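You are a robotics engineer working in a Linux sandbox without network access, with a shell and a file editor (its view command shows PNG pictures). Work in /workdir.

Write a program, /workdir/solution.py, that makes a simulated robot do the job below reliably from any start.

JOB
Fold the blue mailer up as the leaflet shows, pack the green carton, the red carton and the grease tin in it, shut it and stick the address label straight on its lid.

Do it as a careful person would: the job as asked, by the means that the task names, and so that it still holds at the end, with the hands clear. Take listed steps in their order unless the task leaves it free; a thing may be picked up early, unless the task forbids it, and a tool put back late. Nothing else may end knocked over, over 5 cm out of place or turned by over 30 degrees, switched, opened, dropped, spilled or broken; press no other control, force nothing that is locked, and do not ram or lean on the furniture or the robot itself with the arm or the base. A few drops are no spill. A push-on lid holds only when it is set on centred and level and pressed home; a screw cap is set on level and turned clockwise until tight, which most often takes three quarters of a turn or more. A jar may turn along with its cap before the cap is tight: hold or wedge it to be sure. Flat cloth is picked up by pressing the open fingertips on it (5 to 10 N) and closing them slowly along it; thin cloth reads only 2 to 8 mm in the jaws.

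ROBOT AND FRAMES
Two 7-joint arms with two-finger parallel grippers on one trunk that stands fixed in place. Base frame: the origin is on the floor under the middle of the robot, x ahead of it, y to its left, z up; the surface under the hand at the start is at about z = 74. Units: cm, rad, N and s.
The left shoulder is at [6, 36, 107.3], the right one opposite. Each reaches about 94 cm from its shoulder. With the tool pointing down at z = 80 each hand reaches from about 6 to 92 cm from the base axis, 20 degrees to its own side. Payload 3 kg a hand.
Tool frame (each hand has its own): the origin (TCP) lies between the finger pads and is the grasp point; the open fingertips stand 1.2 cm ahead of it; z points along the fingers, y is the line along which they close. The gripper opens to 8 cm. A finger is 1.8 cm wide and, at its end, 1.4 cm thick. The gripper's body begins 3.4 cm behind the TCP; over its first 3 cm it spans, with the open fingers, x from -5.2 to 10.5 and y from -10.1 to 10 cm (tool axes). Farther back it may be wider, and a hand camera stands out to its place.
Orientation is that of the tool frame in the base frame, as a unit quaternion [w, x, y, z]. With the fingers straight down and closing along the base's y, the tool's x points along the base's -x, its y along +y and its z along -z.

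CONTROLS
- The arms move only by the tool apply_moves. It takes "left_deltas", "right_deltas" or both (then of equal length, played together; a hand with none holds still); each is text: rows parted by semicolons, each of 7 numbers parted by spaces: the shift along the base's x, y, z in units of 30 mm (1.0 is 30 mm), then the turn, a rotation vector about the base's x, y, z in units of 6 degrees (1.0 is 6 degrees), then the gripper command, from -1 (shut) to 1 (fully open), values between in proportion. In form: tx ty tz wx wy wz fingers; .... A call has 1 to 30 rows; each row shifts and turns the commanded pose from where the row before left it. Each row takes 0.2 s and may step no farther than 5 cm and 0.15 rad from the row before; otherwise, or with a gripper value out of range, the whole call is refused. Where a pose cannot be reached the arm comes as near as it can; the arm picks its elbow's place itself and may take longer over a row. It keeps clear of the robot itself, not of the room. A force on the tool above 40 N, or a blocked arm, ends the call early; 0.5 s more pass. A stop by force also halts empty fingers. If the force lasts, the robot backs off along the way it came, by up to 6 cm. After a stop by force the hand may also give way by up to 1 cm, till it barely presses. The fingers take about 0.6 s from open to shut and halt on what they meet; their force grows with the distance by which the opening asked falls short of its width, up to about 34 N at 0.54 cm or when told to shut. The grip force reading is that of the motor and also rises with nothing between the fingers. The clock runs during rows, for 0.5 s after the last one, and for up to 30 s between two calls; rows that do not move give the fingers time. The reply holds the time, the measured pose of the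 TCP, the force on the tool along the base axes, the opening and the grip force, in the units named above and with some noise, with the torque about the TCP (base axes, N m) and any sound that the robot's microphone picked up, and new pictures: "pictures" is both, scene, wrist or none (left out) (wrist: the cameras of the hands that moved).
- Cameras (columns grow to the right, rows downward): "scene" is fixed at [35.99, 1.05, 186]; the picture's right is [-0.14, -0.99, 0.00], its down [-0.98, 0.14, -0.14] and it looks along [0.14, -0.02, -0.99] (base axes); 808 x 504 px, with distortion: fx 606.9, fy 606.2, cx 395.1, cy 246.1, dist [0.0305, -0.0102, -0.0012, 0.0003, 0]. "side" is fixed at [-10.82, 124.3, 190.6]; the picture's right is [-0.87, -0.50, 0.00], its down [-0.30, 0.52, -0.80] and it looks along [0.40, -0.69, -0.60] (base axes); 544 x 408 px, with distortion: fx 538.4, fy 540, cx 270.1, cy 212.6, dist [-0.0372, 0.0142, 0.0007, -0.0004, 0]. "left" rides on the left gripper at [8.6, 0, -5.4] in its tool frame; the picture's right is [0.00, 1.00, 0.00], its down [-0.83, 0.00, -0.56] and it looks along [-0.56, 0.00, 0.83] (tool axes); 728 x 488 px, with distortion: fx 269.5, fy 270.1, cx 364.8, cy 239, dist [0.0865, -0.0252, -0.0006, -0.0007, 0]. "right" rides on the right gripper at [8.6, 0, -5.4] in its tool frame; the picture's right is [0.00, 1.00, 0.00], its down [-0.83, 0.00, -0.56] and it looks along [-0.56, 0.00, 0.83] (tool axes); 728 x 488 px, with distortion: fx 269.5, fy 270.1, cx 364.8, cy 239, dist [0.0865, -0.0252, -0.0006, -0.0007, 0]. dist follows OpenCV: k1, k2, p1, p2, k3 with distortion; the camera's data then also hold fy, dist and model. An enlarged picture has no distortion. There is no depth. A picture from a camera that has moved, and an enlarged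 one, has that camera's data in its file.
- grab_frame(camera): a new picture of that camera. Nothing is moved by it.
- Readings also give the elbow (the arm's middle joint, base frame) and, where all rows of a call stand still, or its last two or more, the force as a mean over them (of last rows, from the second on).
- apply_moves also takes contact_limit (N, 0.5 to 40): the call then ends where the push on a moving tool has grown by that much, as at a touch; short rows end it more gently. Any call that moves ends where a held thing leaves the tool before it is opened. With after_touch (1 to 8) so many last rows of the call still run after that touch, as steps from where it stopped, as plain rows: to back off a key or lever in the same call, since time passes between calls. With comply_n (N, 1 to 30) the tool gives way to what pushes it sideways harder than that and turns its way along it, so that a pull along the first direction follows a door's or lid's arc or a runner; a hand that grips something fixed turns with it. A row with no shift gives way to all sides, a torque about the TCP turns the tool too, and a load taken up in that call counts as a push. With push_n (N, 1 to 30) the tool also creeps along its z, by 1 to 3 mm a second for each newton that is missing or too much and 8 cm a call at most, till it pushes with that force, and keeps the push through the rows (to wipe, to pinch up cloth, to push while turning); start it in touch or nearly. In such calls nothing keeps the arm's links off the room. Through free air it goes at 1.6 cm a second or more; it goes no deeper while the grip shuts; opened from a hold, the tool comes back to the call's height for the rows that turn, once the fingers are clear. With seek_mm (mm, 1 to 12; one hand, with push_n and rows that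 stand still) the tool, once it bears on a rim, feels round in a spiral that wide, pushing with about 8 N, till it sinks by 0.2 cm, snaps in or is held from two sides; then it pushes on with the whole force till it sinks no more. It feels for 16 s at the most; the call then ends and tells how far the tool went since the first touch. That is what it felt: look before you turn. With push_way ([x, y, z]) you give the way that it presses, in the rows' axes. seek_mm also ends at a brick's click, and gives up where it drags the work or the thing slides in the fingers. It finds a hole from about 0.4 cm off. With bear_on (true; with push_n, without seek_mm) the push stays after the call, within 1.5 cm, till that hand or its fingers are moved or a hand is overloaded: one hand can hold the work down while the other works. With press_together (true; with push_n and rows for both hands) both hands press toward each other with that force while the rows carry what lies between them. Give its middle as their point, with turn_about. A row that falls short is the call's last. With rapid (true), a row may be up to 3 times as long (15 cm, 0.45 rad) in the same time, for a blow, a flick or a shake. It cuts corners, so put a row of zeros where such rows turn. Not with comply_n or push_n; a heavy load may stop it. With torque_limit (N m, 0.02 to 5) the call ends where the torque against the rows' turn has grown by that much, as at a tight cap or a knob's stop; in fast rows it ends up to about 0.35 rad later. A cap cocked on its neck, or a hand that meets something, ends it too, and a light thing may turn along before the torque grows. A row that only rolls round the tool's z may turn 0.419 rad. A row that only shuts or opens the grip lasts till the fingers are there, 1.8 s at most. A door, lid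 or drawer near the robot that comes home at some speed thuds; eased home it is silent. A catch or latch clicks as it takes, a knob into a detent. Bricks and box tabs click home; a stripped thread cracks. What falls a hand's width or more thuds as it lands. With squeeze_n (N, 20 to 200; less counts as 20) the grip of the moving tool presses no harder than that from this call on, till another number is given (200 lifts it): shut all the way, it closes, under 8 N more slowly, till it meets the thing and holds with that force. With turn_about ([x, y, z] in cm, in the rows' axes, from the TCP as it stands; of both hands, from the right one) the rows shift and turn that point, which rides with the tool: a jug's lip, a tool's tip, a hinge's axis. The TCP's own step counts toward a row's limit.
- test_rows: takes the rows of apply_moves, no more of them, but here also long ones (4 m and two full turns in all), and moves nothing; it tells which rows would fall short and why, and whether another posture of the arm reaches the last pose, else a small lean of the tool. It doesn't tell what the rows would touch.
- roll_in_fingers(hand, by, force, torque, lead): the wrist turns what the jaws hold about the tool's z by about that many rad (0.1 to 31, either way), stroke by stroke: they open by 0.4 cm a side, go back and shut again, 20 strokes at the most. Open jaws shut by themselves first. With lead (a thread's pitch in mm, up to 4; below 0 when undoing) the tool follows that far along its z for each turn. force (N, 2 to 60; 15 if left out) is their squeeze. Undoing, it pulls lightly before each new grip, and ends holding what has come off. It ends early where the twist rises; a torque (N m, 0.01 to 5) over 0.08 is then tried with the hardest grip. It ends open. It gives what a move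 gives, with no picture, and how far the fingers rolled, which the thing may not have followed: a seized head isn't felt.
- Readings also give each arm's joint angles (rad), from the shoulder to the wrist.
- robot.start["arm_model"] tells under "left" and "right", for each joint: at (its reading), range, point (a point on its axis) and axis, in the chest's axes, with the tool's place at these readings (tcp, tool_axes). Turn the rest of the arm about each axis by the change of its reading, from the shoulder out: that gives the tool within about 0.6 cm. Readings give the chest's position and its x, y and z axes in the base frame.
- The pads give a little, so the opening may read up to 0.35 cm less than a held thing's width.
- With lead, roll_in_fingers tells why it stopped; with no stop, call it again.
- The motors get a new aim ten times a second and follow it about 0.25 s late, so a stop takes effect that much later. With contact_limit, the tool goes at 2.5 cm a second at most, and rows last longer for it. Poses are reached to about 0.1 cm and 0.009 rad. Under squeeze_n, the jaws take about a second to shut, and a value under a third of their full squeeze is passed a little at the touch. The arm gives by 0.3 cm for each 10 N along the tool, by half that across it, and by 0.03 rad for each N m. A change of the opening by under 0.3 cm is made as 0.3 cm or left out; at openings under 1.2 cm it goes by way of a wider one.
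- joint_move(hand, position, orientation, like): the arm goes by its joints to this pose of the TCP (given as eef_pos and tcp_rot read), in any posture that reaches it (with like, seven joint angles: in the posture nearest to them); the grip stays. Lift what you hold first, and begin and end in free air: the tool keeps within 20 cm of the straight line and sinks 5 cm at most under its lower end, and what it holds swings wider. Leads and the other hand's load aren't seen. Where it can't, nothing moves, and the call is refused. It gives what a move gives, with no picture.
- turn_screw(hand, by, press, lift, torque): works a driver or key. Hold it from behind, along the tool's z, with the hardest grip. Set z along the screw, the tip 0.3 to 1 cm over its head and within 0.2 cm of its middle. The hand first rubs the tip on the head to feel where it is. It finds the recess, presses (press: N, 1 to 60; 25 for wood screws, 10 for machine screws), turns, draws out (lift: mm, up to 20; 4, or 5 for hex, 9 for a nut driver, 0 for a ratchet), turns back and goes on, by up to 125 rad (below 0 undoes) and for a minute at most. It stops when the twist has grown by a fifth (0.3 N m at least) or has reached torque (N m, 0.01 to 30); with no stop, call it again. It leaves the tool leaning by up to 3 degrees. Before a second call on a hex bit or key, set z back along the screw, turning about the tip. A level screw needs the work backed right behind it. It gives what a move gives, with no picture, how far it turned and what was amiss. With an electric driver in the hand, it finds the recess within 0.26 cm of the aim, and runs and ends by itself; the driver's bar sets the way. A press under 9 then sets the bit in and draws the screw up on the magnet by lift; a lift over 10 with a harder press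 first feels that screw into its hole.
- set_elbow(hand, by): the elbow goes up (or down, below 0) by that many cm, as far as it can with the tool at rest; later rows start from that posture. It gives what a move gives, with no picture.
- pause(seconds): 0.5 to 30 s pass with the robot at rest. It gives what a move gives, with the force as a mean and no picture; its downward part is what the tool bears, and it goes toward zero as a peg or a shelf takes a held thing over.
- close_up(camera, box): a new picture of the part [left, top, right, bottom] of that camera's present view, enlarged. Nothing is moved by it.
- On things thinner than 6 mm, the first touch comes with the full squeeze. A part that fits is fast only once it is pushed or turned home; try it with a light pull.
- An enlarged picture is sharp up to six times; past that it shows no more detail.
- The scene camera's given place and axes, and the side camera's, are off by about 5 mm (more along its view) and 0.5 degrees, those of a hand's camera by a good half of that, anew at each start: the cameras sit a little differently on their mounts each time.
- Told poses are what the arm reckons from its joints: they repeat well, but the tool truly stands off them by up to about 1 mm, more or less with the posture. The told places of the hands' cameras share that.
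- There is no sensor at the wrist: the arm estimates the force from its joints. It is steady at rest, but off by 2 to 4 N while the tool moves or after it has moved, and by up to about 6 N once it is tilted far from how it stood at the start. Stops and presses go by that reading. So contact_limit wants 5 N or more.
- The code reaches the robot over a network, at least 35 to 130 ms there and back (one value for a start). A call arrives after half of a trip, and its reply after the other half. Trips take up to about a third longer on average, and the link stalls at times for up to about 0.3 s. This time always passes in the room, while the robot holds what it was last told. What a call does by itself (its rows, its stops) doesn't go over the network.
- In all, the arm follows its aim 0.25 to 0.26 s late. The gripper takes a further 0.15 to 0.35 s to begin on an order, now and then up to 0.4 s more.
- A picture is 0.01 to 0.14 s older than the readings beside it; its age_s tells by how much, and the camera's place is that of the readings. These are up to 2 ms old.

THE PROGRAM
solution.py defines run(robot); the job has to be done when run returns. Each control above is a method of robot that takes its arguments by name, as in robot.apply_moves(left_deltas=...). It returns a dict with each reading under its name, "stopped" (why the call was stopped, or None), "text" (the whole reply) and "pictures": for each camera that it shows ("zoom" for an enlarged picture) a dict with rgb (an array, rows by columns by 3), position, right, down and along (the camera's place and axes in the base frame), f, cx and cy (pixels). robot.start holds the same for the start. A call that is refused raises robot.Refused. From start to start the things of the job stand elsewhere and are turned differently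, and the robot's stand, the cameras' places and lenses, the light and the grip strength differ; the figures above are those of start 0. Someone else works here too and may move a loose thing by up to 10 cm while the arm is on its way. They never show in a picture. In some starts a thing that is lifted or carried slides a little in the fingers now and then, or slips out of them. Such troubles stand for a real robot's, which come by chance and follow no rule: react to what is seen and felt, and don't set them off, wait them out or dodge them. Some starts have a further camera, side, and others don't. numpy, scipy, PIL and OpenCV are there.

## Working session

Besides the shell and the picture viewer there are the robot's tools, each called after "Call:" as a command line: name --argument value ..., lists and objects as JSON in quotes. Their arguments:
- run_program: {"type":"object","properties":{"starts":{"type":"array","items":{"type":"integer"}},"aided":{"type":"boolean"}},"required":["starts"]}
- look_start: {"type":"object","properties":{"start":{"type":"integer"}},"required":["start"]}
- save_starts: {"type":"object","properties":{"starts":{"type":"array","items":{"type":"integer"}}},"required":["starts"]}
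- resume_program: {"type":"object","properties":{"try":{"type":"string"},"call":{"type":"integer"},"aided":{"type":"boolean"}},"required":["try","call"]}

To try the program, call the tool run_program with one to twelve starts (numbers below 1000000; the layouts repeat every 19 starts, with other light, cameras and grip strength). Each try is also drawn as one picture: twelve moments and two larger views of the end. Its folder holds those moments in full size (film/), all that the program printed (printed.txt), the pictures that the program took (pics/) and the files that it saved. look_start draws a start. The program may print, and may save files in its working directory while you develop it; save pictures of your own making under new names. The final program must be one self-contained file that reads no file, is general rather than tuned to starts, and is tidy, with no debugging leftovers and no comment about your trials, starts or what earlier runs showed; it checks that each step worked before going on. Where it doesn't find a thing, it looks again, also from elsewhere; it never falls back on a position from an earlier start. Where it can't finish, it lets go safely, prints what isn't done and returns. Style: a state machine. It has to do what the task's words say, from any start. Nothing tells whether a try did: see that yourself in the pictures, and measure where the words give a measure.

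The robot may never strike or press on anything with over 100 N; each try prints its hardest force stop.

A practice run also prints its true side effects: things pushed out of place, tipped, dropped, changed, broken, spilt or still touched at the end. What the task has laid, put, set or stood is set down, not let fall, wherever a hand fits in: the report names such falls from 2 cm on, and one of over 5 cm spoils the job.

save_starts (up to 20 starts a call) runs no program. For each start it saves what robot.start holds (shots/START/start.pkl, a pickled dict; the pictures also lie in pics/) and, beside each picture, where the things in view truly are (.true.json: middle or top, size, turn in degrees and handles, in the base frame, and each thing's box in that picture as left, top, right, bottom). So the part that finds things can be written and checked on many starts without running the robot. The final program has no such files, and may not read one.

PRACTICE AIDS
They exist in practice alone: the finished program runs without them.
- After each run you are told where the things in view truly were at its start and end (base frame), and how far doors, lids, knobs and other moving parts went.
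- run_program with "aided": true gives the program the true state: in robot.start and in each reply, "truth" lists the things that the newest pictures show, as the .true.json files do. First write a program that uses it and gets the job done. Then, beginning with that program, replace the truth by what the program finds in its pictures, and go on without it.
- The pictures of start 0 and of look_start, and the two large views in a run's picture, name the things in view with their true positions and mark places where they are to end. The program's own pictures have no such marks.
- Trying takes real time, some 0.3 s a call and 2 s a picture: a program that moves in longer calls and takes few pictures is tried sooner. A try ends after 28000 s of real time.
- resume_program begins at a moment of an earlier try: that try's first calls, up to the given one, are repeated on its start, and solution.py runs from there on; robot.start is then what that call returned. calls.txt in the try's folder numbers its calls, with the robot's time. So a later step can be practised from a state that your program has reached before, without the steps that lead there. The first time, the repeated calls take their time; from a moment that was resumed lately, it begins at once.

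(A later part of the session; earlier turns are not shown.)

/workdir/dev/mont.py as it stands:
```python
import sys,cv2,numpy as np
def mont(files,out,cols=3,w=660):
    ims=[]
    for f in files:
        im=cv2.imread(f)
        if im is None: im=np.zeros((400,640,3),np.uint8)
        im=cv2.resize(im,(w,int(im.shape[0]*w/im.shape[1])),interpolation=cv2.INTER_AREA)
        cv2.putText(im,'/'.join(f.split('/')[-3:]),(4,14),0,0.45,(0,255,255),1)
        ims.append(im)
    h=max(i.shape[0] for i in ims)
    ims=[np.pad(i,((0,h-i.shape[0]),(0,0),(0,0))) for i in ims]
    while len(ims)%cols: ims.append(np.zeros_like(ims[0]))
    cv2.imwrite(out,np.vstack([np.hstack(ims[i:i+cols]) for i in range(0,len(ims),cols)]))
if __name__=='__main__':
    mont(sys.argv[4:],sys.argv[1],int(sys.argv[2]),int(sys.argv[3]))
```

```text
truly, parts that move: blue mailer left inner wall turns from 90 (shut) to 0 (open) degrees: 0 at the start, 0 to 110.1 on the way, 98.3 at the end; blue mailer left wall top turns from 90 (shut) to 0 (open) degrees: 0 at the start, -0.5 to 87.7 on the way, 81.1 at the end; blue mailer left outer wall turns from 90 (shut) to 0 (open) degrees: -0 at the start, -0 to 90.4 on the way, 89.7 at the end; blue mailer right outer wall turns from 90 (shut) to 0 (open) degrees: -0 at the start, -0 to 90.4 on the way, 89.6 at the end; blue mailer right wall top turns from 90 (shut) to 0 (open) degrees: 0 at the start, 0 to 96.5 on the way, 82.3 at the end; blue mailer right back ear turns from 90 (shut) to 0 (open) degrees: 0 at the start, -1.2 to 145.4 on the way, 89.5 at the end; blue mailer left back ear turns from 90 (shut) to 0 (open) degrees: 0 at the start, -2.8 to 137.9 on the way, 89.5 at the end; blue mailer left front ear turns from 90 (shut) to 0 (open) degrees: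 -0 at the start, -25.6 to 131.5 on the way, 89.5 at the end

start 136: the program ran to its end; ended at 757 s after 398 calls; force stops 0; side effects: none; picture: runs/160_start136/film.png
truly, at the start (base frame, cm): blue mailer middle [35.5, 7.5, 74.1], turned -100.0 degrees; green carton middle [50.4, 41.0, 75.6], turned -81.0 degrees; blue mailer inside top [35.9, 7.5, 74.3], turned -100.0 degrees; red carton middle [42.7, 39.8, 75.6], turned -81.0 degrees; grease tin middle [35.2, 38.7, 75.6], turned -81.0 degrees; address label middle [45.2, -31.0, 81.5], turned -99.0 degrees; blue mailer lid middle [53.3, 4.4, 74.1], turned to -0.0 degrees (shut 90.0, open 0.0); blue mailer tuck flap middle [61.8, 2.8, 74.1], turned to -0.0 degrees (shut 90.0, open 0.0); blue mailer back wall middle [44.5, 5.9, 74.1], turned to -0.0 degrees (shut 90.0, open 0.0); blue mailer right lid wing middle [51.3, -6.7, 74.1], turned to 0.0 degrees (shut 90.0, open 0.0); blue mailer left lid wing middle [55.3, 15.4, 74.1], turned to 0.0 degrees (shut 90.0, open 0.0); order board middle [42.5, 39.8, 74.4], turned -81.0 degrees; blue mailer right back ear middle [42.3, -5.9, 74.1], turned to 0.0 degrees (shut 90.0, open 0.0); blue mailer left back ear middle [46.5, 17.8, 74.1], turned to 0.0 degrees (shut 90.0, open 0.0); blue mailer left inner wall middle [39.2, 28.0, 74.1], turned to 0.0 degrees (shut 90.0, open 0.0); blue mailer left wall top middle [38.6, 24.4, 74.1], turned to 0.0 degrees (shut 90.0, open 0.0)
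truly, at the end (base frame, cm): blue mailer middle [57.0, -0.1, 74.1], turned -89.0 degrees; green carton middle [57.7, -2.9, 75.1], turned 0.0 degrees; blue mailer inside top [57.4, -0.1, 74.3], turned -89.0 degrees; red carton middle [57.7, 3.0, 75.1], turned 1.0 degrees; grease tin middle [56.9, 0.0, 76.7], turned 100.0 degrees; address label middle [57.2, -2.0, 81.0], turned -89.0 degrees; label feeder middle [49.4, -31.6, 77.7], turned -99.0 degrees; teal swim shirt middle [63.7, -52.9, 77.2], its own corners (two of the hem, then the upper outer ends) [[71.6, -52.5, 74.1], [64.4, -53.3, 74.1], [58.8, -43.1, 74.1], [69.2, -60.6, 74.1]], the middle of its top edge [55.3, -50.7, 74.5], 21% lying open; order board middle [42.5, 39.8, 74.4], turned -81.0 degrees; blue mailer right wall top middle [57.1, -9.6, 81.1], turned to 80.5 degrees (shut 90.0, open 0.0); blue mailer left wall top middle [56.9, 9.4, 81.1], turned to 80.5 degrees (shut 90.0, open 0.0); orange towel middle [59.8, 61.0, 75.9], its own corners [[56.8, 56.2, 74.3], [51.2, 64.6, 74.3], [54.7, 65.9, 78.0], [72.1, 52.5, 74.3]], 36% lying open; blue mailer right outer wall middle [57.1, -9.9, 77.6], turned to 89.7 degrees (shut 90.0, open 0.0); blue mailer left outer wall middle [56.9, 9.8, 77.6], turned to 89.7 degrees (shut 90.0, open 0.0); blue mailer right inner wall middle [57.1, -9.2, 77.8], turned to 98.9 degrees (shut 90.0, open 0.0); blue mailer left inner wall middle [56.9, 9.0, 77.8], turned to 98.8 degrees (shut 90.0, open 0.0)
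truly, parts that move: blue mailer lid turns from 90 (shut) to 0 (open) degrees: -0 at the start, -1.7 to 91.5 on the way, 91.5 at the end; blue mailer tuck flap turns from 90 (shut) to 0 (open) degrees: -0 at the start, -0 to 119 on the way, 88.1 at the end; blue mailer back wall turns from 90 (shut) to 0 (open) degrees: -0 at the start, -0 to 91.1 on the way, 90.9 at the end; blue mailer right lid wing turns from 90 (shut) to 0 (open) degrees: 0 at the start, 0 to 160.4 on the way, 93.4 at the end; blue mailer left lid wing turns from 90 (shut) to 0 (open) degrees: 0 at the start, 0 to 158.4 on the way, 93.3 at the end; blue mailer right back ear turns from 90 (shut) to 0 (open) degrees: 0 at the start, -1.2 to 146.6 on the way, 89.5 at the end; blue mailer left back ear turns from 90 (shut) to 0 (open) degrees: 0 at the start, -2.7 to 138.5 on the way, 89.5 at the end; blue mailer left inner wall turns from 90 (shut) to 0 (open) degrees: 0 at the start, 0 to 109.8 on the way, 98.8 at the end

start 137: the program ran to its end; ended at 732 s after 394 calls; force stops 0; side effects: none; picture: runs/160_start137/film.png
truly, at the start (base frame, cm): blue mailer middle [41.6, -3.1, 74.1], turned -74.0 degrees; green carton middle [48.9, 30.4, 75.6], turned 96.0 degrees; blue mailer inside top [42.0, -3.0, 74.3], turned -74.0 degrees; red carton middle [56.7, 31.3, 75.6], turned 96.0 degrees; grease tin middle [64.2, 32.1, 75.6], turned 96.0 degrees; address label middle [45.9, -39.7, 81.5], turned -90.0 degrees; blue mailer right lid wing middle [62.1, -8.8, 74.1], turned to 0.0 degrees (shut 90.0, open 0.0); blue mailer right back ear middle [53.6, -12.1, 74.1], turned to 0.0 degrees (shut 90.0, open 0.0); blue mailer right inner wall middle [47.5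, -23.0, 74.1], turned to 0.0 degrees (shut 90.0, open 0.0); blue mailer right wall top middle [46.5, -19.5, 74.1], turned to 0.0 degrees (shut 90.0, open 0.0); order board middle [56.9, 31.3, 74.4], turned 96.0 degrees; blue mailer right outer wall middle [45.4, -15.8, 74.1], turned to -0.0 degrees (shut 90.0, open 0.0); label feeder middle [50.2, -39.8, 77.7], turned -90.0 degrees; blue mailer left inner wall middle [35.8, 16.9, 74.1], turned to 0.0 degrees (shut 90.0, open 0.0); blue mailer left wall top middle [36.8, 13.3, 74.1], turned to 0.0 degrees (shut 90.0, open 0.0); blue mailer lid middle [59.0, 2.0, 74.1], turned to -0.0 degrees (shut 90.0, open 0.0)
truly, at the end (base frame, cm): blue mailer middle [57.1, 0.1, 74.1], turned -90.0 degrees; green carton middle [57.8, -3.0, 75.1], turned -180.0 degrees; blue mailer inside top [57.5, 0.1, 74.3], turned -90.0 degrees; red carton middle [57.7, 3.0, 75.1], turned -179.0 degrees; grease tin middle [56.7, 0.0, 76.7], turned -84.0 degrees; address label middle [57.3, -1.8, 81.0], turned -89.0 degrees; label feeder middle [50.2, -39.8, 77.7], turned -90.0 degrees; order board middle [56.9, 31.3, 74.4], turned 96.0 degrees; orange towel middle [64.7, 51.0, 75.9], its own corners [[61.8, 46.2, 74.3], [56.1, 54.6, 74.3], [59.7, 55.9, 78.0], [77.1, 42.6, 74.3]], 36% lying open; blue mailer left wall top middle [57.0, 9.6, 81.1], turned to 81.5 degrees (shut 90.0, open 0.0); blue mailer right wall top middle [57.1, -9.5, 81.1], turned to 81.5 degrees (shut 90.0, open 0.0); teal swim shirt middle [68.7, -62.9, 77.2], its own corners (two of the hem, then the upper outer ends) [[76.6, -62.4, 74.1], [69.4, -63.3, 74.1], [63.8, -53.1, 74.1], [74.2, -70.6, 74.1]], the middle of its top edge [60.3, -60.7, 74.5], 21% lying open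; blue mailer left outer wall middle [57.0, 9.9, 77.6], turned to 89.7 degrees (shut 90.0, open 0.0); blue mailer right outer wall middle [57.1, -9.8, 77.6], turned to 89.7 degrees (shut 90.0, open 0.0); blue mailer left inner wall middle [57.0, 9.2, 77.8], turned to 97.9 degrees (shut 90.0, open 0.0); blue mailer left lid wing middle [57.2, 8.7, 78.3], turned to 92.5 degrees (shut 90.0, open 0.0)
truly, parts that move: blue mailer right lid wing turns from 90 (shut) to 0 (open) degrees: 0 at the start, 0 to 159.3 on the way, 91.5 at the end; blue mailer right back ear turns from 90 (shut) to 0 (open) degrees: 0 at the start, -1.2 to 144.9 on the way, 89.5 at the end; blue mailer right inner wall turns from 90 (shut) to 0 (open) degrees: 0 at the start, 0 to 108.7 on the way, 97.8 at the end; blue mailer right wall top turns from 90 (shut) to 0 (open) degrees: 0 at the start, 0 to 97.6 on the way, 81.5 at the end; blue mailer right outer wall turns from 90 (shut) to 0 (open) degrees: -0 at the start, -0 to 90.4 on the way, 89.7 at the end; blue mailer left inner wall turns from 90 (shut) to 0 (open) degrees: 0 at the start, 0 to 110.5 on the way, 97.9 at the end; blue mailer left wall top turns from 90 (shut) to 0 (open) degrees: 0 at the start, -0.5 to 97.8 on the way, 81.5 at the end; blue mailer lid turns from 90 (shut) to 0 (open) degrees: -0 at the start, -2.6 to 91.5 on the way, 91.5 at the end

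start 138: the program ran to its end; ended at 783 s after 418 calls; force stops 0; side effects: none; picture: runs/160_start138/film.png
truly, at the start (base frame, cm): blue mailer middle [46.9, 9.5, 74.1], turned -95.0 degrees; green carton middle [51.8, 42.3, 75.6], turned 82.0 degrees; blue mailer inside top [47.3, 9.4, 74.3], turned -95.0 degrees; red carton middle [59.5, 41.2, 75.6], turned 82.0 degrees; grease tin middle [67.0, 40.2, 75.6], turned 82.0 degrees; address label middle [48.2, -30.2, 81.5], turned -97.0 degrees; blue mailer right lid wing middle [63.9, -3.3, 74.1], turned to 0.0 degrees (shut 90.0, open 0.0); blue mailer lid middle [64.9, 7.9, 74.1], turned to -0.0 degrees (shut 90.0, open 0.0); blue mailer tuck flap middle [73.4, 7.2, 74.1], turned to -0.0 degrees (shut 90.0, open 0.0); blue mailer right back ear middle [54.8, -3.3, 74.1], turned to 0.0 degrees (shut 90.0, open 0.0); mailer leaflet middle [91.6, 9.6, 87.3], turned -80.0 degrees; blue mailer back wall middle [56.0, 8.7, 74.1], turned to -0.0 degrees (shut 90.0, open 0.0); blue mailer right outer wall middle [45.8, -3.8, 74.1], turned to -0.0 degrees (shut 90.0, open 0.0); blue mailer right wall top middle [45.5, -7.6, 74.1], turned to 0.0 degrees (shut 90.0, open 0.0); blue mailer left lid wing middle [65.8, 19.1, 74.1], turned to 0.0 degrees (shut 90.0, open 0.0); blue mailer right inner wall middle [45.1, -11.3, 74.1], turned to 0.0 degrees (shut 90.0, open 0.0)
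truly, at the end (base frame, cm): blue mailer middle [57.2, 0.0, 74.1], turned -92.0 degrees; green carton middle [57.9, -3.2, 75.1], turned 178.0 degrees; blue mailer inside top [57.6, -0.1, 74.3], turned -92.0 degrees; red carton middle [57.9, 2.8, 75.1], turned 179.0 degrees; grease tin middle [56.8, -0.1, 76.7], turned -99.0 degrees; address label middle [57.3, -2.1, 81.0], turned -91.0 degrees; label feeder middle [52.5, -30.7, 77.7], turned -97.0 degrees; order board middle [59.7, 41.2, 74.4], turned 82.0 degrees; teal swim shirt middle [68.7, -52.9, 77.2], its own corners (two of the hem, then the upper outer ends) [[76.6, -52.5, 74.1], [69.4, -53.3, 74.1], [63.8, -43.1, 74.1], [74.2, -60.6, 74.1]], the middle of its top edge [60.3, -50.7, 74.5], 21% lying open; blue mailer right wall top middle [56.9, -9.6, 81.1], turned to 83.7 degrees (shut 90.0, open 0.0); blue mailer left wall top middle [57.5, 9.5, 81.1], turned to 89.4 degrees (shut 90.0, open 0.0); orange towel middle [64.8, 61.0, 75.9], its own corners [[61.8, 56.2, 74.3], [56.2, 64.6, 74.3], [59.7, 65.9, 78.0], [77.1, 52.5, 74.3]], 36% lying open; blue mailer left outer wall middle [57.5, 9.8, 77.6], turned to 89.6 degrees (shut 90.0, open 0.0); blue mailer right outer wall middle [56.9, -9.9, 77.6], turned to 89.6 degrees (shut 90.0, open 0.0); blue mailer right back ear middle [60.0, -9.6, 77.4], turned to 89.5 degrees (shut 90.0, open 0.0); blue mailer right lid wing middle [57.1, -8.7, 78.3], turned to 91.4 degrees (shut 90.0, open 0.0)
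truly, parts that move: blue mailer right lid wing turns from 90 (shut) to 0 (open) degrees: 0 at the start, 0 to 158.9 on the way, 91.4 at the end; blue mailer lid turns from 90 (shut) to 0 (open) degrees: -0 at the start, -2.2 to 91.5 on the way, 91.5 at the end; blue mailer tuck flap turns from 90 (shut) to 0 (open) degrees: -0 at the start, -0 to 118.2 on the way, 88.1 at the end; blue mailer right back ear turns from 90 (shut) to 0 (open) degrees: 0 at the start, -1.2 to 146.9 on the way, 89.5 at the end; blue mailer back wall turns from 90 (shut) to 0 (open) degrees: -0 at the start, -0 to 91.1 on the way, 90.9 at the end; blue mailer right outer wall turns from 90 (shut) to 0 (open) degrees: -0 at the start, -0 to 90.4 on the way, 89.6 at the end; blue mailer right wall top turns from 90 (shut) to 0 (open) degrees: 0 at the start, 0 to 98.3 on the way, 83.7 at the end; blue mailer left lid wing turns from 90 (shut) to 0 (open) degrees: 0 at the start, 0 to 159.9 on the way, 94.1 at the end

start 139: the program ran to its end; ended at 742 s after 385 calls; force stops 0; side effects: none; picture: runs/160_start139/film.png
truly, at the start (base frame, cm): blue mailer middle [56.3, 16.5, 74.1], turned -111.0 degrees; green carton middle [83.4, 45.9, 75.6], turned -93.0 degrees; blue mailer inside top [56.7, 16.4, 74.3], turned -111.0 degrees; red carton middle [75.6, 46.3, 75.6], turned -93.0 degrees; grease tin middle [68.0, 46.6, 75.6], turned -93.0 degrees; address label middle [63.2, -23.8, 81.5], turned -121.0 degrees; blue mailer right back ear middle [60.4, 2.1, 74.1], turned to 0.0 degrees (shut 90.0, open 0.0); blue mailer right wall top middle [50.2, 0.6, 74.1], turned to 0.0 degrees (shut 90.0, open 0.0); blue mailer right outer wall middle [51.6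, 4.1, 74.1], turned to -0.0 degrees (shut 90.0, open 0.0); blue mailer right inner wall middle [48.9, -2.9, 74.1], turned to 0.0 degrees (shut 90.0, open 0.0); blue mailer right lid wing middle [69.1, -0.5, 74.1], turned to 0.0 degrees (shut 90.0, open 0.0); blue mailer right front ear middle [43.7, 8.5, 74.1], turned to -0.0 degrees (shut 90.0, open 0.0); blue mailer back wall middle [64.8, 13.3, 74.1], turned to -0.0 degrees (shut 90.0, open 0.0); blue mailer left front ear middle [52.3, 30.9, 74.1], turned to -0.0 degrees (shut 90.0, open 0.0); blue mailer lid middle [73.2, 10.0, 74.1], turned to -0.0 degrees (shut 90.0, open 0.0); blue mailer front wall middle [47.9, 19.8, 74.1], turned to 0.0 degrees (shut 90.0, open 0.0)
truly, at the end (base frame, cm): blue mailer middle [55.9, 0.5, 74.1], turned -89.0 degrees; green carton middle [56.7, -2.6, 75.1], turned 1.0 degrees; blue mailer inside top [56.3, 0.5, 74.3], turned -89.0 degrees; red carton middle [56.7, 3.4, 75.1], turned 1.0 degrees; grease tin middle [55.6, 0.3, 76.7], turned 89.0 degrees; address label middle [56.3, -1.5, 81.0], turned -89.0 degrees; label feeder middle [66.9, -26.0, 77.7], turned -121.0 degrees; order board middle [75.4, 46.3, 74.4], turned -93.0 degrees; blue mailer left wall top middle [55.8, 10.0, 81.1], turned to 81.4 degrees (shut 90.0, open 0.0); blue mailer right wall top middle [56.0, -9.1, 81.1], turned to 81.5 degrees (shut 90.0, open 0.0); blue mailer left outer wall middle [55.8, 10.3, 77.6], turned to 89.7 degrees (shut 90.0, open 0.0); teal swim shirt middle [83.7, -47.9, 77.2], its own corners (two of the hem, then the upper outer ends) [[91.6, -47.4, 74.1], [84.4, -48.3, 74.1], [78.8, -38.1, 74.1], [89.2, -55.6, 74.1]], the middle of its top edge [75.3, -45.7, 74.5], 21%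 lying open; blue mailer left back ear middle [58.9, 10.0, 77.4], turned to 89.5 degrees (shut 90.0, open 0.0); blue mailer left inner wall middle [55.8, 9.6, 77.8], turned to 97.9 degrees (shut 90.0, open 0.0); blue mailer left lid wing middle [56.0, 9.0, 78.3], turned to 93.3 degrees (shut 90.0, open 0.0); blue mailer left front ear middle [52.7, 9.9, 77.5], turned to 89.5 degrees (shut 90.0, open 0.0)
truly, parts that move: blue mailer right back ear turns from 90 (shut) to 0 (open) degrees: 0 at the start, -1.2 to 144 on the way, 89.5 at the end; blue mailer right wall top turns from 90 (shut) to 0 (open) degrees: 0 at the start, -0.1 to 96.3 on the way, 81.5 at the end; blue mailer right outer wall turns from 90 (shut) to 0 (open) degrees: -0 at the start, -0 to 90.4 on the way, 89.7 at the end; blue mailer right inner wall turns from 90 (shut) to 0 (open) degrees: 0 at the start, -0.1 to 109.8 on the way, 97.9 at the end; blue mailer right lid wing turns from 90 (shut) to 0 (open) degrees: 0 at the start, 0 to 157.8 on the way, 92 at the end; blue mailer right front ear turns from 90 (shut) to 0 (open) degrees: -0 at the start, -23 to 133.6 on the way, 89.5 at the end; blue mailer back wall turns from 90 (shut) to 0 (open) degrees: -0 at the start, -0 to 91.1 on the way, 90.9 at the end; blue mailer left front ear turns from 90 (shut) to 0 (open) degrees: -0 at the start, -23 to 132.9 on the way, 89.5 at the end

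start 140: the program ran to its end; ended at 776 s after 404 calls; force stops 0; side effects: none; picture: runs/160_start140/film.png
truly, at the start (base frame, cm): blue mailer middle [51.0, 11.7, 74.1], turned -63.0 degrees; green carton middle [58.7, 44.0, 75.6], turned 79.0 degrees; blue mailer inside top [51.3, 11.9, 74.3], turned -63.0 degrees; red carton middle [66.3, 42.6, 75.6], turned 79.0 degrees; grease tin middle [73.8, 41.2, 75.6], turned 79.0 degrees; address label middle [49.0, -30.3, 81.5], turned -67.0 degrees; blue mailer right front ear middle [48.3, -3.1, 74.1], turned to -0.0 degrees (shut 90.0, open 0.0); blue mailer left inner wall middle [41.7, 30.3, 74.1], turned to 0.0 degrees (shut 90.0, open 0.0); blue mailer right wall top middle [58.6, -3.6, 74.1], turned to 0.0 degrees (shut 90.0, open 0.0); blue mailer right outer wall middle [56.9, -0.2, 74.1], turned to -0.0 degrees (shut 90.0, open 0.0); blue mailer right inner wall middle [60.3, -6.9, 74.1], turned to 0.0 degrees (shut 90.0, open 0.0); order board middle [66.5, 42.5, 74.4], turned 79.0 degrees; blue mailer left wall top middle [43.4, 27.0, 74.1], turned to 0.0 degrees (shut 90.0, open 0.0); blue mailer front wall middle [42.9, 7.6, 74.1], turned to 0.0 degrees (shut 90.0, open 0.0); blue mailer left back ear middle [53.6, 26.4, 74.1], turned to 0.0 degrees (shut 90.0, open 0.0); label feeder middle [52.9, -28.7, 77.7], turned -67.0 degrees
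truly, at the end (base frame, cm): blue mailer middle [56.6, 0.0, 74.1], turned -90.0 degrees; green carton middle [57.1, -3.0, 75.1], turned 180.0 degrees; blue mailer inside top [57.0, 0.0, 74.3], turned -90.0 degrees; red carton middle [57.2, 3.0, 75.1], turned 180.0 degrees; grease tin middle [56.3, 0.0, 76.7], turned -101.0 degrees; address label middle [56.9, -1.8, 81.0], turned -90.0 degrees; label feeder middle [52.9, -28.7, 77.7], turned -67.0 degrees; order board middle [66.5, 42.5, 74.4], turned 79.0 degrees; teal swim shirt middle [73.7, -52.9, 77.2], its own corners (two of the hem, then the upper outer ends) [[81.6, -52.4, 74.1], [74.4, -53.3, 74.1], [68.8, -43.1, 74.1], [79.2, -60.6, 74.1]], the middle of its top edge [65.3, -50.7, 74.5], 21% lying open; blue mailer left wall top middle [56.6, 9.6, 81.1], turned to 80.7 degrees (shut 90.0, open 0.0); blue mailer right wall top middle [56.6, -9.5, 81.1], turned to 80.5 degrees (shut 90.0, open 0.0); orange towel middle [69.7, 61.0, 75.9], its own corners [[66.8, 56.2, 74.3], [61.1, 64.6, 74.3], [64.7, 65.9, 78.0], [82.1, 52.6, 74.3]], 36% lying open; blue mailer right outer wall middle [56.6, -9.8, 77.6], turned to 89.7 degrees (shut 90.0, open 0.0); blue mailer left outer wall middle [56.6, 9.9, 77.6], turned to 89.7 degrees (shut 90.0, open 0.0); blue mailer right lid wing middle [56.8, -8.6, 78.3], turned to 91.4 degrees (shut 90.0, open 0.0); blue mailer right inner wall middle [56.6, -9.1, 77.8], turned to 98.9 degrees (shut 90.0, open 0.0)
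truly, parts that move: blue mailer right front ear turns from 90 (shut) to 0 (open) degrees: -0 at the start, -27.9 to 133.7 on the way, 89.5 at the end; blue mailer left inner wall turns from 90 (shut) to 0 (open) degrees: 0 at the start, 0 to 109.3 on the way, 98.6 at the end; blue mailer right wall top turns from 90 (shut) to 0 (open) degrees: 0 at the start, 0 to 97.8 on the way, 80.5 at the end; blue mailer right outer wall turns from 90 (shut) to 0 (open) degrees: -0 at the start, -0 to 90.4 on the way, 89.7 at the end; blue mailer right inner wall turns from 90 (shut) to 0 (open) degrees: 0 at the start, 0 to 105.3 on the way, 98.9 at the end; blue mailer left wall top turns from 90 (shut) to 0 (open) degrees: 0 at the start, -0.5 to 98 on the way, 80.7 at the end; blue mailer front wall turns from 90 (shut) to 0 (open) degrees: 0 at the start, 0 to 146.9 on the way, 89.4 at the end; blue mailer left back ear turns from 90 (shut) to 0 (open) degrees: 0 at the start, -2.6 to 140.3 on the way, 89.5 at the end

start 141: the program ran to its end; ended at 753 s after 403 calls; force stops 0; side effects: none; picture: runs/160_start141/film.png
truly, at the start (base frame, cm): blue mailer middle [56.4, 8.1, 74.1], turned -94.0 degrees; green carton middle [58.7, 38.4, 75.6], turned -177.0 degrees; blue mailer inside top [56.8, 8.1, 74.3], turned -94.0 degrees; red carton middle [58.3, 46.2, 75.6], turned -177.0 degrees; grease tin middle [57.9, 53.8, 75.6], turned -177.0 degrees; address label middle [64.0, -29.9, 81.5], turned -85.0 degrees; blue mailer right outer wall middle [55.5, -5.2, 74.1], turned to -0.0 degrees (shut 90.0, open 0.0); blue mailer right wall top middle [55.2, -8.9, 74.1], turned to 0.0 degrees (shut 90.0, open 0.0); blue mailer right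 front ear middle [46.6, -3.2, 74.1], turned to -0.0 degrees (shut 90.0, open 0.0); blue mailer right inner wall middle [54.9, -12.7, 74.1], turned to 0.0 degrees (shut 90.0, open 0.0); blue mailer left front ear middle [48.4, 20.7, 74.1], turned to -0.0 degrees (shut 90.0, open 0.0); blue mailer right back ear middle [64.5, -4.5, 74.1], turned to 0.0 degrees (shut 90.0, open 0.0); blue mailer left inner wall middle [58.0, 28.9, 74.1], turned to 0.0 degrees (shut 90.0, open 0.0); blue mailer left wall top middle [57.7, 25.1, 74.1], turned to 0.0 degrees (shut 90.0, open 0.0); order board middle [58.3, 46.4, 74.4], turned -177.0 degrees; blue mailer front wall middle [47.4, 8.8, 74.1], turned to 0.0 degrees (shut 90.0, open 0.0)
truly, at the end (base frame, cm): blue mailer middle [56.8, 0.1, 74.1], turned -90.0 degrees; green carton middle [57.5, -3.0, 75.1], turned 180.0 degrees; blue mailer inside top [57.2, 0.1, 74.3], turned -90.0 degrees; red carton middle [57.5, 3.0, 75.1], turned 179.0 degrees; grease tin middle [56.6, 0.0, 76.7], turned 2.0 degrees; address label middle [57.1, -1.9, 81.0], turned -90.0 degrees; label feeder middle [68.3, -29.5, 77.7], turned -85.0 degrees; order board middle [58.3, 46.4, 74.4], turned -177.0 degrees; blue mailer left wall top middle [56.9, 9.6, 81.1], turned to 80.4 degrees (shut 90.0, open 0.0); blue mailer right wall top middle [56.7, -9.4, 81.1], turned to 80.3 degrees (shut 90.0, open 0.0); teal swim shirt middle [78.7, -52.9, 77.2], its own corners (two of the hem, then the upper outer ends) [[86.6, -52.4, 74.1], [79.4, -53.3, 74.1], [73.8, -43.1, 74.1], [84.2, -60.6, 74.1]], the middle of its top edge [70.3, -50.7, 74.5], 21% lying open; blue mailer left outer wall middle [56.9, 10.0, 77.6], turned to 89.7 degrees (shut 90.0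, open 0.0); blue mailer right outer wall middle [56.7, -9.7, 77.6], turned to 89.7 degrees (shut 90.0, open 0.0); blue mailer left inner wall middle [56.9, 9.3, 77.8], turned to 98.9 degrees (shut 90.0, open 0.0); blue mailer left back ear middle [59.9, 9.6, 77.4], turned to 89.5 degrees (shut 90.0, open 0.0); blue mailer left lid wing middle [57.0, 8.6, 78.3], turned to 94.5 degrees (shut 90.0, open 0.0)
truly, parts that move: blue mailer right outer wall turns from 90 (shut) to 0 (open) degrees: -0 at the start, -0 to 90.3 on the way, 89.7 at the end; blue mailer right wall top turns from 90 (shut) to 0 (open) degrees: 0 at the start, 0 to 90.2 on the way, 80.3 at the end; blue mailer right front ear turns from 90 (shut) to 0 (open) degrees: -0 at the start, -23.1 to 133.9 on the way, 89.5 at the end; blue mailer right inner wall turns from 90 (shut) to 0 (open) degrees: 0 at the start, 0 to 106 on the way, 99 at the end; blue mailer left front ear turns from 90 (shut) to 0 (open) degrees: -0 at the start, -23.1 to 133 on the way, 89.5 at the end; blue mailer right back ear turns from 90 (shut) to 0 (open) degrees: 0 at the start, -1.2 to 143 on the way, 89.5 at the end; blue mailer left inner wall turns from 90 (shut) to 0 (open) degrees: 0 at the start, 0 to 108.9 on the way, 98.9 at the end; blue mailer left wall top turns from 90 (shut) to 0 (open) degrees: 0 at the start, -0.6 to 97.8 on the way, 80.4 at the end

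start 142: the program ran to its end; ended at 670 s after 368 calls; force stops 0; side effects: order box flap is still touched; picture: runs/160_start142/film.png
truly, at the start (base frame, cm): blue mailer middle [46.0, 3.1, 74.1], turned -100.0 degrees; green carton middle [55.3, 35.2, 75.6], turned -85.0 degrees; blue mailer inside top [46.4, 3.0, 74.3], turned -100.0 degrees; red carton middle [47.5, 34.5, 75.6], turned -85.0 degrees; grease tin middle [39.9, 33.9, 75.6], turned -85.0 degrees; address label middle [47.0, -31.1, 81.5], turned -101.0 degrees; blue mailer right back ear middle [52.8, -10.3, 74.1], turned to 0.0 degrees (shut 90.0, open 0.0); blue mailer right outer wall middle [43.8, -10.0, 74.1], turned to -0.0 degrees (shut 90.0, open 0.0); order board middle [47.3, 34.5, 74.4], turned -85.0 degrees; blue mailer right wall top middle [43.1, -13.8, 74.1], turned to 0.0 degrees (shut 90.0, open 0.0); blue mailer right lid wing middle [61.9, -11.1, 74.1], turned to 0.0 degrees (shut 90.0, open 0.0); blue mailer right inner wall middle [42.5, -17.4, 74.1], turned to 0.0 degrees (shut 90.0, open 0.0); label feeder middle [51.2, -31.9, 77.7], turned -101.0 degrees; blue mailer back wall middle [55.0, 1.5, 74.1], turned to -0.0 degrees (shut 90.0, open 0.0); blue mailer left inner wall middle [49.5, 23.6, 74.1], turned to 0.0 degrees (shut 90.0, open 0.0); blue mailer lid middle [63.8, 0.0, 74.1], turned to -0.0 degrees (shut 90.0, open 0.0)
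truly, at the end (base frame, cm): blue mailer middle [35.5, -37.6, 84.7], turned 179.0 degrees; green carton middle [55.3, 35.2, 75.6], turned -85.0 degrees; blue mailer inside top [35.2, -37.3, 84.7], turned 179.0 degrees; red carton middle [47.5, 34.5, 75.6], turned -85.0 degrees; grease tin middle [39.9, 33.9, 75.6], turned -85.0 degrees; address label middle [47.0, -31.1, 81.5], turned -101.0 degrees; blue mailer right outer wall middle [31.8, -38.9, 96.4], turned to 49.8 degrees (shut 90.0, open 0.0); blue mailer right front ear middle [33.1, -42.0, 94.2], turned to 85.9 degrees (shut 90.0, open 0.0); blue mailer right wall top middle [29.0, -40.4, 98.3], turned to 43.9 degrees (shut 90.0, open 0.0); label feeder middle [51.2, -31.9, 77.7], turned -101.0 degrees; blue mailer right back ear middle [29.9, -36.4, 93.8], turned to 85.2 degrees (shut 90.0, open 0.0); blue mailer right inner wall middle [28.4, -40.9, 94.9], turned to 72.2 degrees (shut 90.0, open 0.0); blue mailer front wall middle [35.4, -44.2, 84.7], turned to 89.3 degrees (shut 90.0, open 0.0); order board middle [47.3, 34.5, 74.4], turned -85.0 degrees; blue mailer back wall middle [29.7, -34.3, 84.0], turned to 88.4 degrees (shut 90.0, open 0.0); orange towel middle [64.8, 56.0, 75.9], its own corners [[61.8, 51.2, 74.3], [56.2, 59.6, 74.3], [59.7, 60.9, 78.0], [77.1, 47.5, 74.3]], 36% lying open
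truly, parts that move: blue mailer right back ear turns from 90 (shut) to 0 (open) degrees: 0 at the start, -1.2 to 141.8 on the way, 85.2 at the end; blue mailer right outer wall turns from 90 (shut) to 0 (open) degrees: -0 at the start, -0 to 89.7 on the way, 49.8 at the end; blue mailer right wall top turns from 90 (shut) to 0 (open) degrees: 0 at the start, -0.1 to 88.2 on the way, 43.9 at the end; blue mailer right lid wing turns from 90 (shut) to 0 (open) degrees: 0 at the start, 0 to 4.1 on the way, 1 at the end; blue mailer right inner wall turns from 90 (shut) to 0 (open) degrees: 0 at the start, -0.1 to 127.5 on the way, 72.2 at the end; blue mailer back wall turns from 90 (shut) to 0 (open) degrees: -0 at the start, -0 to 91.1 on the way, 88.4 at the end; blue mailer left inner wall turns from 90 (shut) to 0 (open) degrees: 0 at the start, 0 to 108.9 on the way, 98.8 at the end; blue mailer lid turns from 90 (shut) to 0 (open) degrees: -0 at the start, -3.3 to 12.7 on the way, -3.3 at the end
side_wall: the mailer is not seen clearly
recover: the mailer is not seen clearly
recover: the mailer is not seen clearly
recover: the mailer is not seen clearly
recover: the mailer is not seen clearly
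recover: the mailer is not seen clearly
recover: the mailer is not seen clearly
recover: the mailer is not seen clearly
recover: the mailer is not seen clearly
recover: the mailer is not seen clearly
recover: the mailer is not seen clearly
recover: the mailer is not seen clearly
recover: the mailer is not seen clearly
recover: the mailer is not seen clearly
recover: the mailer is not seen clearly
recover: the mailer is not seen clearly
Not done: fold the mailer, pack the green carton, pack the red carton, pack the grease tin, shut the lid, stick the label

start 143: the program ran to its end; ended at 736 s after 390 calls; force stops 0; side effects: none; picture: runs/160_start143/film.png
truly, at the start (base frame, cm): blue mailer middle [56.6, -2.1, 74.1], turned -100.0 degrees; green carton middle [65.3, 30.2, 75.6], turned -90.0 degrees; blue mailer inside top [57.0, -2.1, 74.3], turned -100.0 degrees; red carton middle [57.5, 30.2, 75.6], turned -90.0 degrees; grease tin middle [49.9, 30.3, 75.6], turned -90.0 degrees; address label middle [54.9, -37.3, 81.5], turned -99.0 degrees; order board middle [57.3, 30.2, 74.4], turned -90.0 degrees; blue mailer left inner wall middle [60.2, 18.4, 74.1], turned to 0.0 degrees (shut 90.0, open 0.0); blue mailer left wall top middle [59.5, 14.8, 74.1], turned to 0.0 degrees (shut 90.0, open 0.0); blue mailer left front ear middle [49.8, 11.3, 74.1], turned to -0.0 degrees (shut 90.0, open 0.0); blue mailer left outer wall middle [58.9, 11.0, 74.1], turned to -0.0 degrees (shut 90.0, open 0.0); label feeder middle [59.1, -38.0, 77.7], turned -99.0 degrees; blue mailer right back ear middle [63.3, -15.4, 74.1], turned to 0.0 degrees (shut 90.0, open 0.0); blue mailer right lid wing middle [72.4, -16.3, 74.1], turned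 to 0.0 degrees (shut 90.0, open 0.0); blue mailer right inner wall middle [53.0, -22.6, 74.1], turned to 0.0 degrees (shut 90.0, open 0.0); blue mailer right wall top middle [53.6, -18.9, 74.1], turned to 0.0 degrees (shut 90.0, open 0.0)
truly, at the end (base frame, cm): blue mailer middle [56.7, 0.0, 74.1], turned -89.0 degrees; green carton middle [57.5, -3.0, 75.1], turned 1.0 degrees; blue mailer inside top [57.1, 0.0, 74.3], turned -89.0 degrees; red carton middle [57.5, 3.0, 75.1], turned 0.0 degrees; grease tin middle [56.8, 0.0, 76.7], turned 91.0 degrees; address label middle [57.0, -1.9, 81.0], turned -89.0 degrees; label feeder middle [59.1, -38.0, 77.7], turned -99.0 degrees; order board middle [57.3, 30.2, 74.4], turned -90.0 degrees; orange towel middle [74.7, 51.0, 75.9], its own corners [[71.8, 46.2, 74.3], [66.1, 54.6, 74.3], [69.7, 55.9, 78.0], [87.1, 42.6, 74.3]], 36% lying open; blue mailer right wall top middle [56.9, -9.5, 81.1], turned to 82.8 degrees (shut 90.0, open 0.0); blue mailer left wall top middle [56.5, 9.5, 81.1], turned to 80.8 degrees (shut 90.0, open 0.0); blue mailer right outer wall middle [56.9, -9.8, 77.6], turned to 89.6 degrees (shut 90.0, open 0.0); blue mailer left outer wall middle [56.5, 9.9, 77.6], turned to 89.7 degrees (shut 90.0, open 0.0); blue mailer right inner wall middle [56.9, -9.1, 77.7], turned to 96.6 degrees (shut 90.0, open 0.0); blue mailer right lid wing middle [57.0, -8.6, 78.3], turned to 92.3 degrees (shut 90.0, open 0.0); blue mailer left back ear middle [59.6, 9.6, 77.4], turned to 89.5 degrees (shut 90.0, open 0.0)
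truly, parts that move: blue mailer left inner wall turns from 90 (shut) to 0 (open) degrees: 0 at the start, 0 to 113.2 on the way, 98.5 at the end; blue mailer left wall top turns from 90 (shut) to 0 (open) degrees: 0 at the start, -0.5 to 96.2 on the way, 80.8 at the end; blue mailer left front ear turns from 90 (shut) to 0 (open) degrees: -0 at the start, -23.4 to 133.3 on the way, 89.5 at the end; blue mailer left outer wall turns from 90 (shut) to 0 (open) degrees: -0 at the start, -0 to 90.4 on the way, 89.7 at the end; blue mailer right back ear turns from 90 (shut) to 0 (open) degrees: 0 at the start, -1.2 to 143.8 on the way, 89.5 at the end; blue mailer right lid wing turns from 90 (shut) to 0 (open) degrees: 0 at the start, 0 to 156.7 on the way, 92.3 at the end; blue mailer right inner wall turns from 90 (shut) to 0 (open) degrees: 0 at the start, 0 to 108.5 on the way, 96.6 at the end; blue mailer right wall top turns from 90 (shut) to 0 (open) degrees: 0 at the start, 0 to 97.9 on the way, 82.8 at the end

start 144: the program ran to its end; ended at 765 s after 428 calls; force stops 0; side effects: none; picture: runs/160_start144/film.png
truly, at the start (base frame, cm): blue mailer middle [38.0, 4.2, 74.1], turned -73.0 degrees; green carton middle [48.3, 34.0, 75.6], turned -94.0 degrees; blue mailer inside top [38.4, 4.3, 74.3], turned -73.0 degrees; red carton middle [40.5, 34.6, 75.6], turned -94.0 degrees; grease tin middle [32.9, 35.2, 75.6], turned -94.0 degrees; address label middle [47.3, -32.6, 81.5], turned -116.0 degrees; order board middle [40.3, 34.6, 74.4], turned -94.0 degrees; orange towel middle [59.8, 56.0, 75.9], its own corners [[56.8, 51.2, 74.3], [51.2, 59.6, 74.3], [54.7, 60.9, 78.0], [72.1, 47.5, 74.3]], 36% lying open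; blue mailer right outer wall middle [42.0, -8.5, 74.1], turned to -0.0 degrees (shut 90.0, open 0.0); blue mailer left inner wall middle [31.8, 24.0, 74.1], turned to 0.0 degrees (shut 90.0, open 0.0); blue mailer right wall top middle [43.1, -12.2, 74.1], turned to 0.0 degrees (shut 90.0, open 0.0); blue mailer right front ear middle [33.0, -10.0, 74.1], turned to -0.0 degrees (shut 90.0, open 0.0); blue mailer left lid wing middle [51.9, 20.3, 74.1], turned to 0.0 degrees (shut 90.0, open 0.0); blue mailer right back ear middle [50.2, -4.6, 74.1], turned to 0.0 degrees (shut 90.0, open 0.0); blue mailer right inner wall middle [44.2, -15.7, 74.1], turned to 0.0 degrees (shut 90.0, open 0.0); blue mailer left back ear middle [43.0, 18.3, 74.1], turned to 0.0 degrees (shut 90.0, open 0.0)
truly, at the end (base frame, cm): blue mailer middle [56.9, 0.1, 74.1], turned -89.0 degrees; green carton middle [57.6, -2.9, 75.1], turned 1.0 degrees; blue mailer inside top [57.3, 0.1, 74.3], turned -89.0 degrees; red carton middle [57.5, 3.1, 75.1], turned 1.0 degrees; grease tin middle [56.4, 0.1, 76.7], turned 87.0 degrees; address label middle [57.1, -1.8, 81.0], turned -88.0 degrees; label feeder middle [51.2, -34.5, 77.7], turned -116.0 degrees; orange towel middle [59.8, 56.0, 75.9], its own corners [[56.8, 51.2, 74.3], [51.2, 59.6, 74.3], [54.7, 60.9, 78.0], [72.1, 47.5, 74.3]], 36% lying open; teal swim shirt middle [63.7, -57.9, 77.2], its own corners (two of the hem, then the upper outer ends) [[71.6, -57.5, 74.1], [64.4, -58.3, 74.1], [58.8, -48.1, 74.1], [69.2, -65.6, 74.1]], the middle of its top edge [55.3, -55.7, 74.5], 21% lying open; order board middle [40.3, 34.6, 74.4], turned -94.0 degrees; blue mailer left wall top middle [56.7, 9.6, 81.1], turned to 80.3 degrees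 (shut 90.0, open 0.0); blue mailer right wall top middle [57.1, -9.4, 81.1], turned to 80.2 degrees (shut 90.0, open 0.0); blue mailer left outer wall middle [56.7, 9.9, 77.6], turned to 89.7 degrees (shut 90.0, open 0.0); blue mailer right outer wall middle [57.1, -9.7, 77.6], turned to 89.7 degrees (shut 90.0, open 0.0); blue mailer left back ear middle [59.8, 9.7, 77.4], turned to 89.5 degrees (shut 90.0, open 0.0); blue mailer left inner wall middle [56.7, 9.2, 77.8], turned to 99.0 degrees (shut 90.0, open 0.0)
truly, parts that move: blue mailer right outer wall turns from 90 (shut) to 0 (open) degrees: -0 at the start, -0 to 90.4 on the way, 89.7 at the end; blue mailer left inner wall turns from 90 (shut) to 0 (open) degrees: 0 at the start, 0 to 110.4 on the way, 99 at the end; blue mailer right wall top turns from 90 (shut) to 0 (open) degrees: 0 at the start, 0 to 91.9 on the way, 80.2 at the end; blue mailer right front ear turns from 90 (shut) to 0 (open) degrees: -0 at the start, -20.7 to 133.5 on the way, 89.5 at the end; blue mailer left lid wing turns from 90 (shut) to 0 (open) degrees: 0 at the start, 0 to 160.1 on the way, 94.5 at the end; blue mailer right back ear turns from 90 (shut) to 0 (open) degrees: 0 at the start, -1.2 to 143.3 on the way, 89.5 at the end; blue mailer right inner wall turns from 90 (shut) to 0 (open) degrees: 0 at the start, 0 to 104.9 on the way, 99.1 at the end; blue mailer left back ear turns from 90 (shut) to 0 (open) degrees: 0 at the start, -2.7 to 140.7 on the way, 89.5 at the end
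take_up: the red carton is not in the left hand
```

View /workdir/runs/160_start142/film.png

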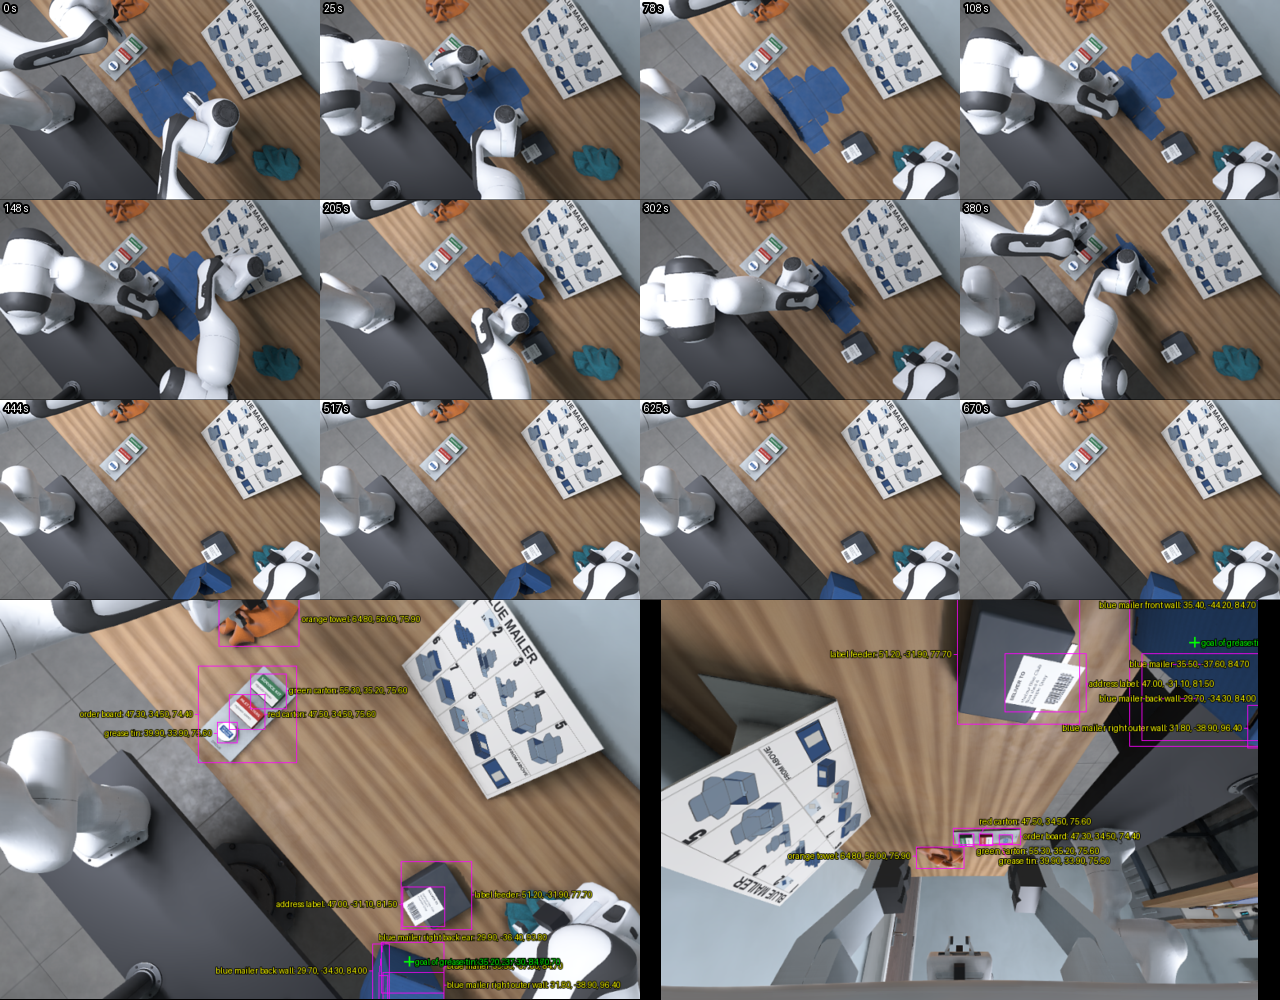

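```bash
cd /workdir; sed -n 120,200p runs/160_start142/calls.txt | tr '\n' ';'; ls runs/160_start142/pics/*.png | xargs -n1 basename | awk -F_ '$1>130 && $1<230' | tr '\n' ' '
```

```text
120 293.0 s grab_frame;121 297.3 s apply_moves;122 297.4 s close_up;123 297.4 s grab_frame;124 297.5 s grab_frame;125 302.3 s apply_moves;126 303.7 s apply_moves;127 306.1 s apply_moves;128 308.7 s apply_moves;129 309.4 s apply_moves;130 309.5 s close_up;131 309.6 s grab_frame;132 309.7 s grab_frame;133 314.6 s apply_moves;134 320.6 s apply_moves;135 326.1 s pause;136 328.5 s apply_moves;137 333.7 s apply_moves;138 339.3 s pause;139 342.1 s apply_moves;140 342.2 s close_up;141 342.2 s grab_frame;142 342.3 s grab_frame;143 345.5 s apply_moves;144 348.1 s apply_moves;145 351.1 s apply_moves;146 356.9 s apply_moves;147 358.5 s apply_moves;148 361.1 s apply_moves;149 363.1 s apply_moves;150 367.8 s apply_moves;151 370.9 s apply_moves;152 372.1 s apply_moves;153 373.3 s apply_moves;154 374.5 s apply_moves;155 375.7 s apply_moves;156 376.9 s apply_moves;157 379.9 s apply_moves;158 381.0 s apply_moves;159 384.2 s apply_moves;160 386.8 s apply_moves;161 389.5 s joint_move;162 389.5 s close_up;163 389.6 s grab_frame;164 389.7 s grab_frame;165 392.2 s apply_moves;166 392.2 s grab_frame;167 392.3 s grab_frame;168 392.4 s grab_frame;169 395.4 s apply_moves;170 395.5 s grab_frame;171 395.6 s grab_frame;172 398.6 s apply_moves;173 401.0 s apply_moves;174 401.8 s apply_moves;175 401.9 s close_up;176 401.9 s grab_frame;177 402.0 s grab_frame;178 407.1 s apply_moves;179 407.2 s grab_frame;180 407.2 s grab_frame;181 407.3 s grab_frame;182 410.3 s apply_moves;183 410.4 s grab_frame;184 410.5 s grab_frame;185 413.5 s apply_moves;186 419.2 s apply_moves;187 420.0 s apply_moves;188 420.1 s close_up;189 420.2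 s grab_frame;190 420.2 s grab_frame;191 425.6 s apply_moves;192 425.7 s grab_frame;193 425.8 s grab_frame;194 425.9 s grab_frame;195 429.0 s apply_moves;196 429.1 s grab_frame;197 429.2 s grab_frame;198 432.2 s apply_moves;199 438.0 s apply_moves;200 438.8 s apply_moves;144_zoom.png 145_left.png 146_right.png 148_zoom.png 149_left.png 150_right.png 157_zoom.png 158_left.png 159_right.png 169_zoom.png 170_left.png 171_right.png 193_zoom.png 194_left.png 195_right.png 197_scene.png 198_left.png 199_right.png 201_left.png 202_right.png 206_zoom.png 207_left.png 208_right.png 210_scene.png 211_left.png 212_right.png 214_left.png 215_right.png 219_zoom.png 220_left.png 221_right.png 223_scene.png 224_left.png 225_right.png 227_left.png 228_right.png 
```

```bash
cd /workdir; P=runs/160_start142/pics; python3 dev/mont.py v/m1.png 3 600 $P/169_zoom.png $P/170_left.png $P/171_right.png runs/160_start142/film/07_*.png $P/193_zoom.png $P/194_left.png $P/195_right.png $P/197_scene.png $P/199_right.png; sed -n 60,120p runs/160_start142/calls.txt | tr '\n' ';'
```

```text
60 139.7 s apply_moves;61 143.1 s apply_moves;62 146.3 s apply_moves;63 148.2 s apply_moves;64 150.1 s apply_moves;65 151.7 s apply_moves;66 154.6 s joint_move;67 161.1 s apply_moves;68 161.9 s apply_moves;69 166.8 s apply_moves;70 182.4 s pause;71 186.8 s apply_moves;72 189.5 s apply_moves;73 191.5 s apply_moves;74 193.9 s joint_move;75 194.0 s close_up;76 194.1 s grab_frame;77 194.2 s grab_frame;78 197.6 s apply_moves;79 197.6 s close_up;80 197.7 s grab_frame;81 197.8 s grab_frame;82 202.1 s apply_moves;83 203.5 s apply_moves;84 205.0 s apply_moves;85 207.8 s apply_moves;86 208.6 s apply_moves;87 208.7 s close_up;88 208.8 s grab_frame;89 208.8 s grab_frame;90 213.4 s apply_moves;91 220.4 s apply_moves;92 226.0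 s pause;93 228.4 s apply_moves;94 233.8 s apply_moves;95 239.3 s pause;96 242.1 s apply_moves;97 242.2 s close_up;98 242.3 s grab_frame;99 242.4 s grab_frame;100 245.8 s apply_moves;101 248.4 s apply_moves;102 251.4 s apply_moves;103 256.8 s apply_moves;104 258.1 s apply_moves;105 260.6 s apply_moves;106 266.4 s apply_moves;107 268.4 s apply_moves;108 272.2 s apply_moves;109 275.4 s apply_moves;110 277.5 s apply_moves;111 279.2 s apply_moves;112 280.4 s apply_moves;113 283.4 s apply_moves;114 285.8 s apply_moves;115 288.8 s apply_moves;116 290.2 s apply_moves;117 292.8 s apply_moves;118 292.8 s close_up;119 292.9 s grab_frame;120 293.0 s grab_frame;
```

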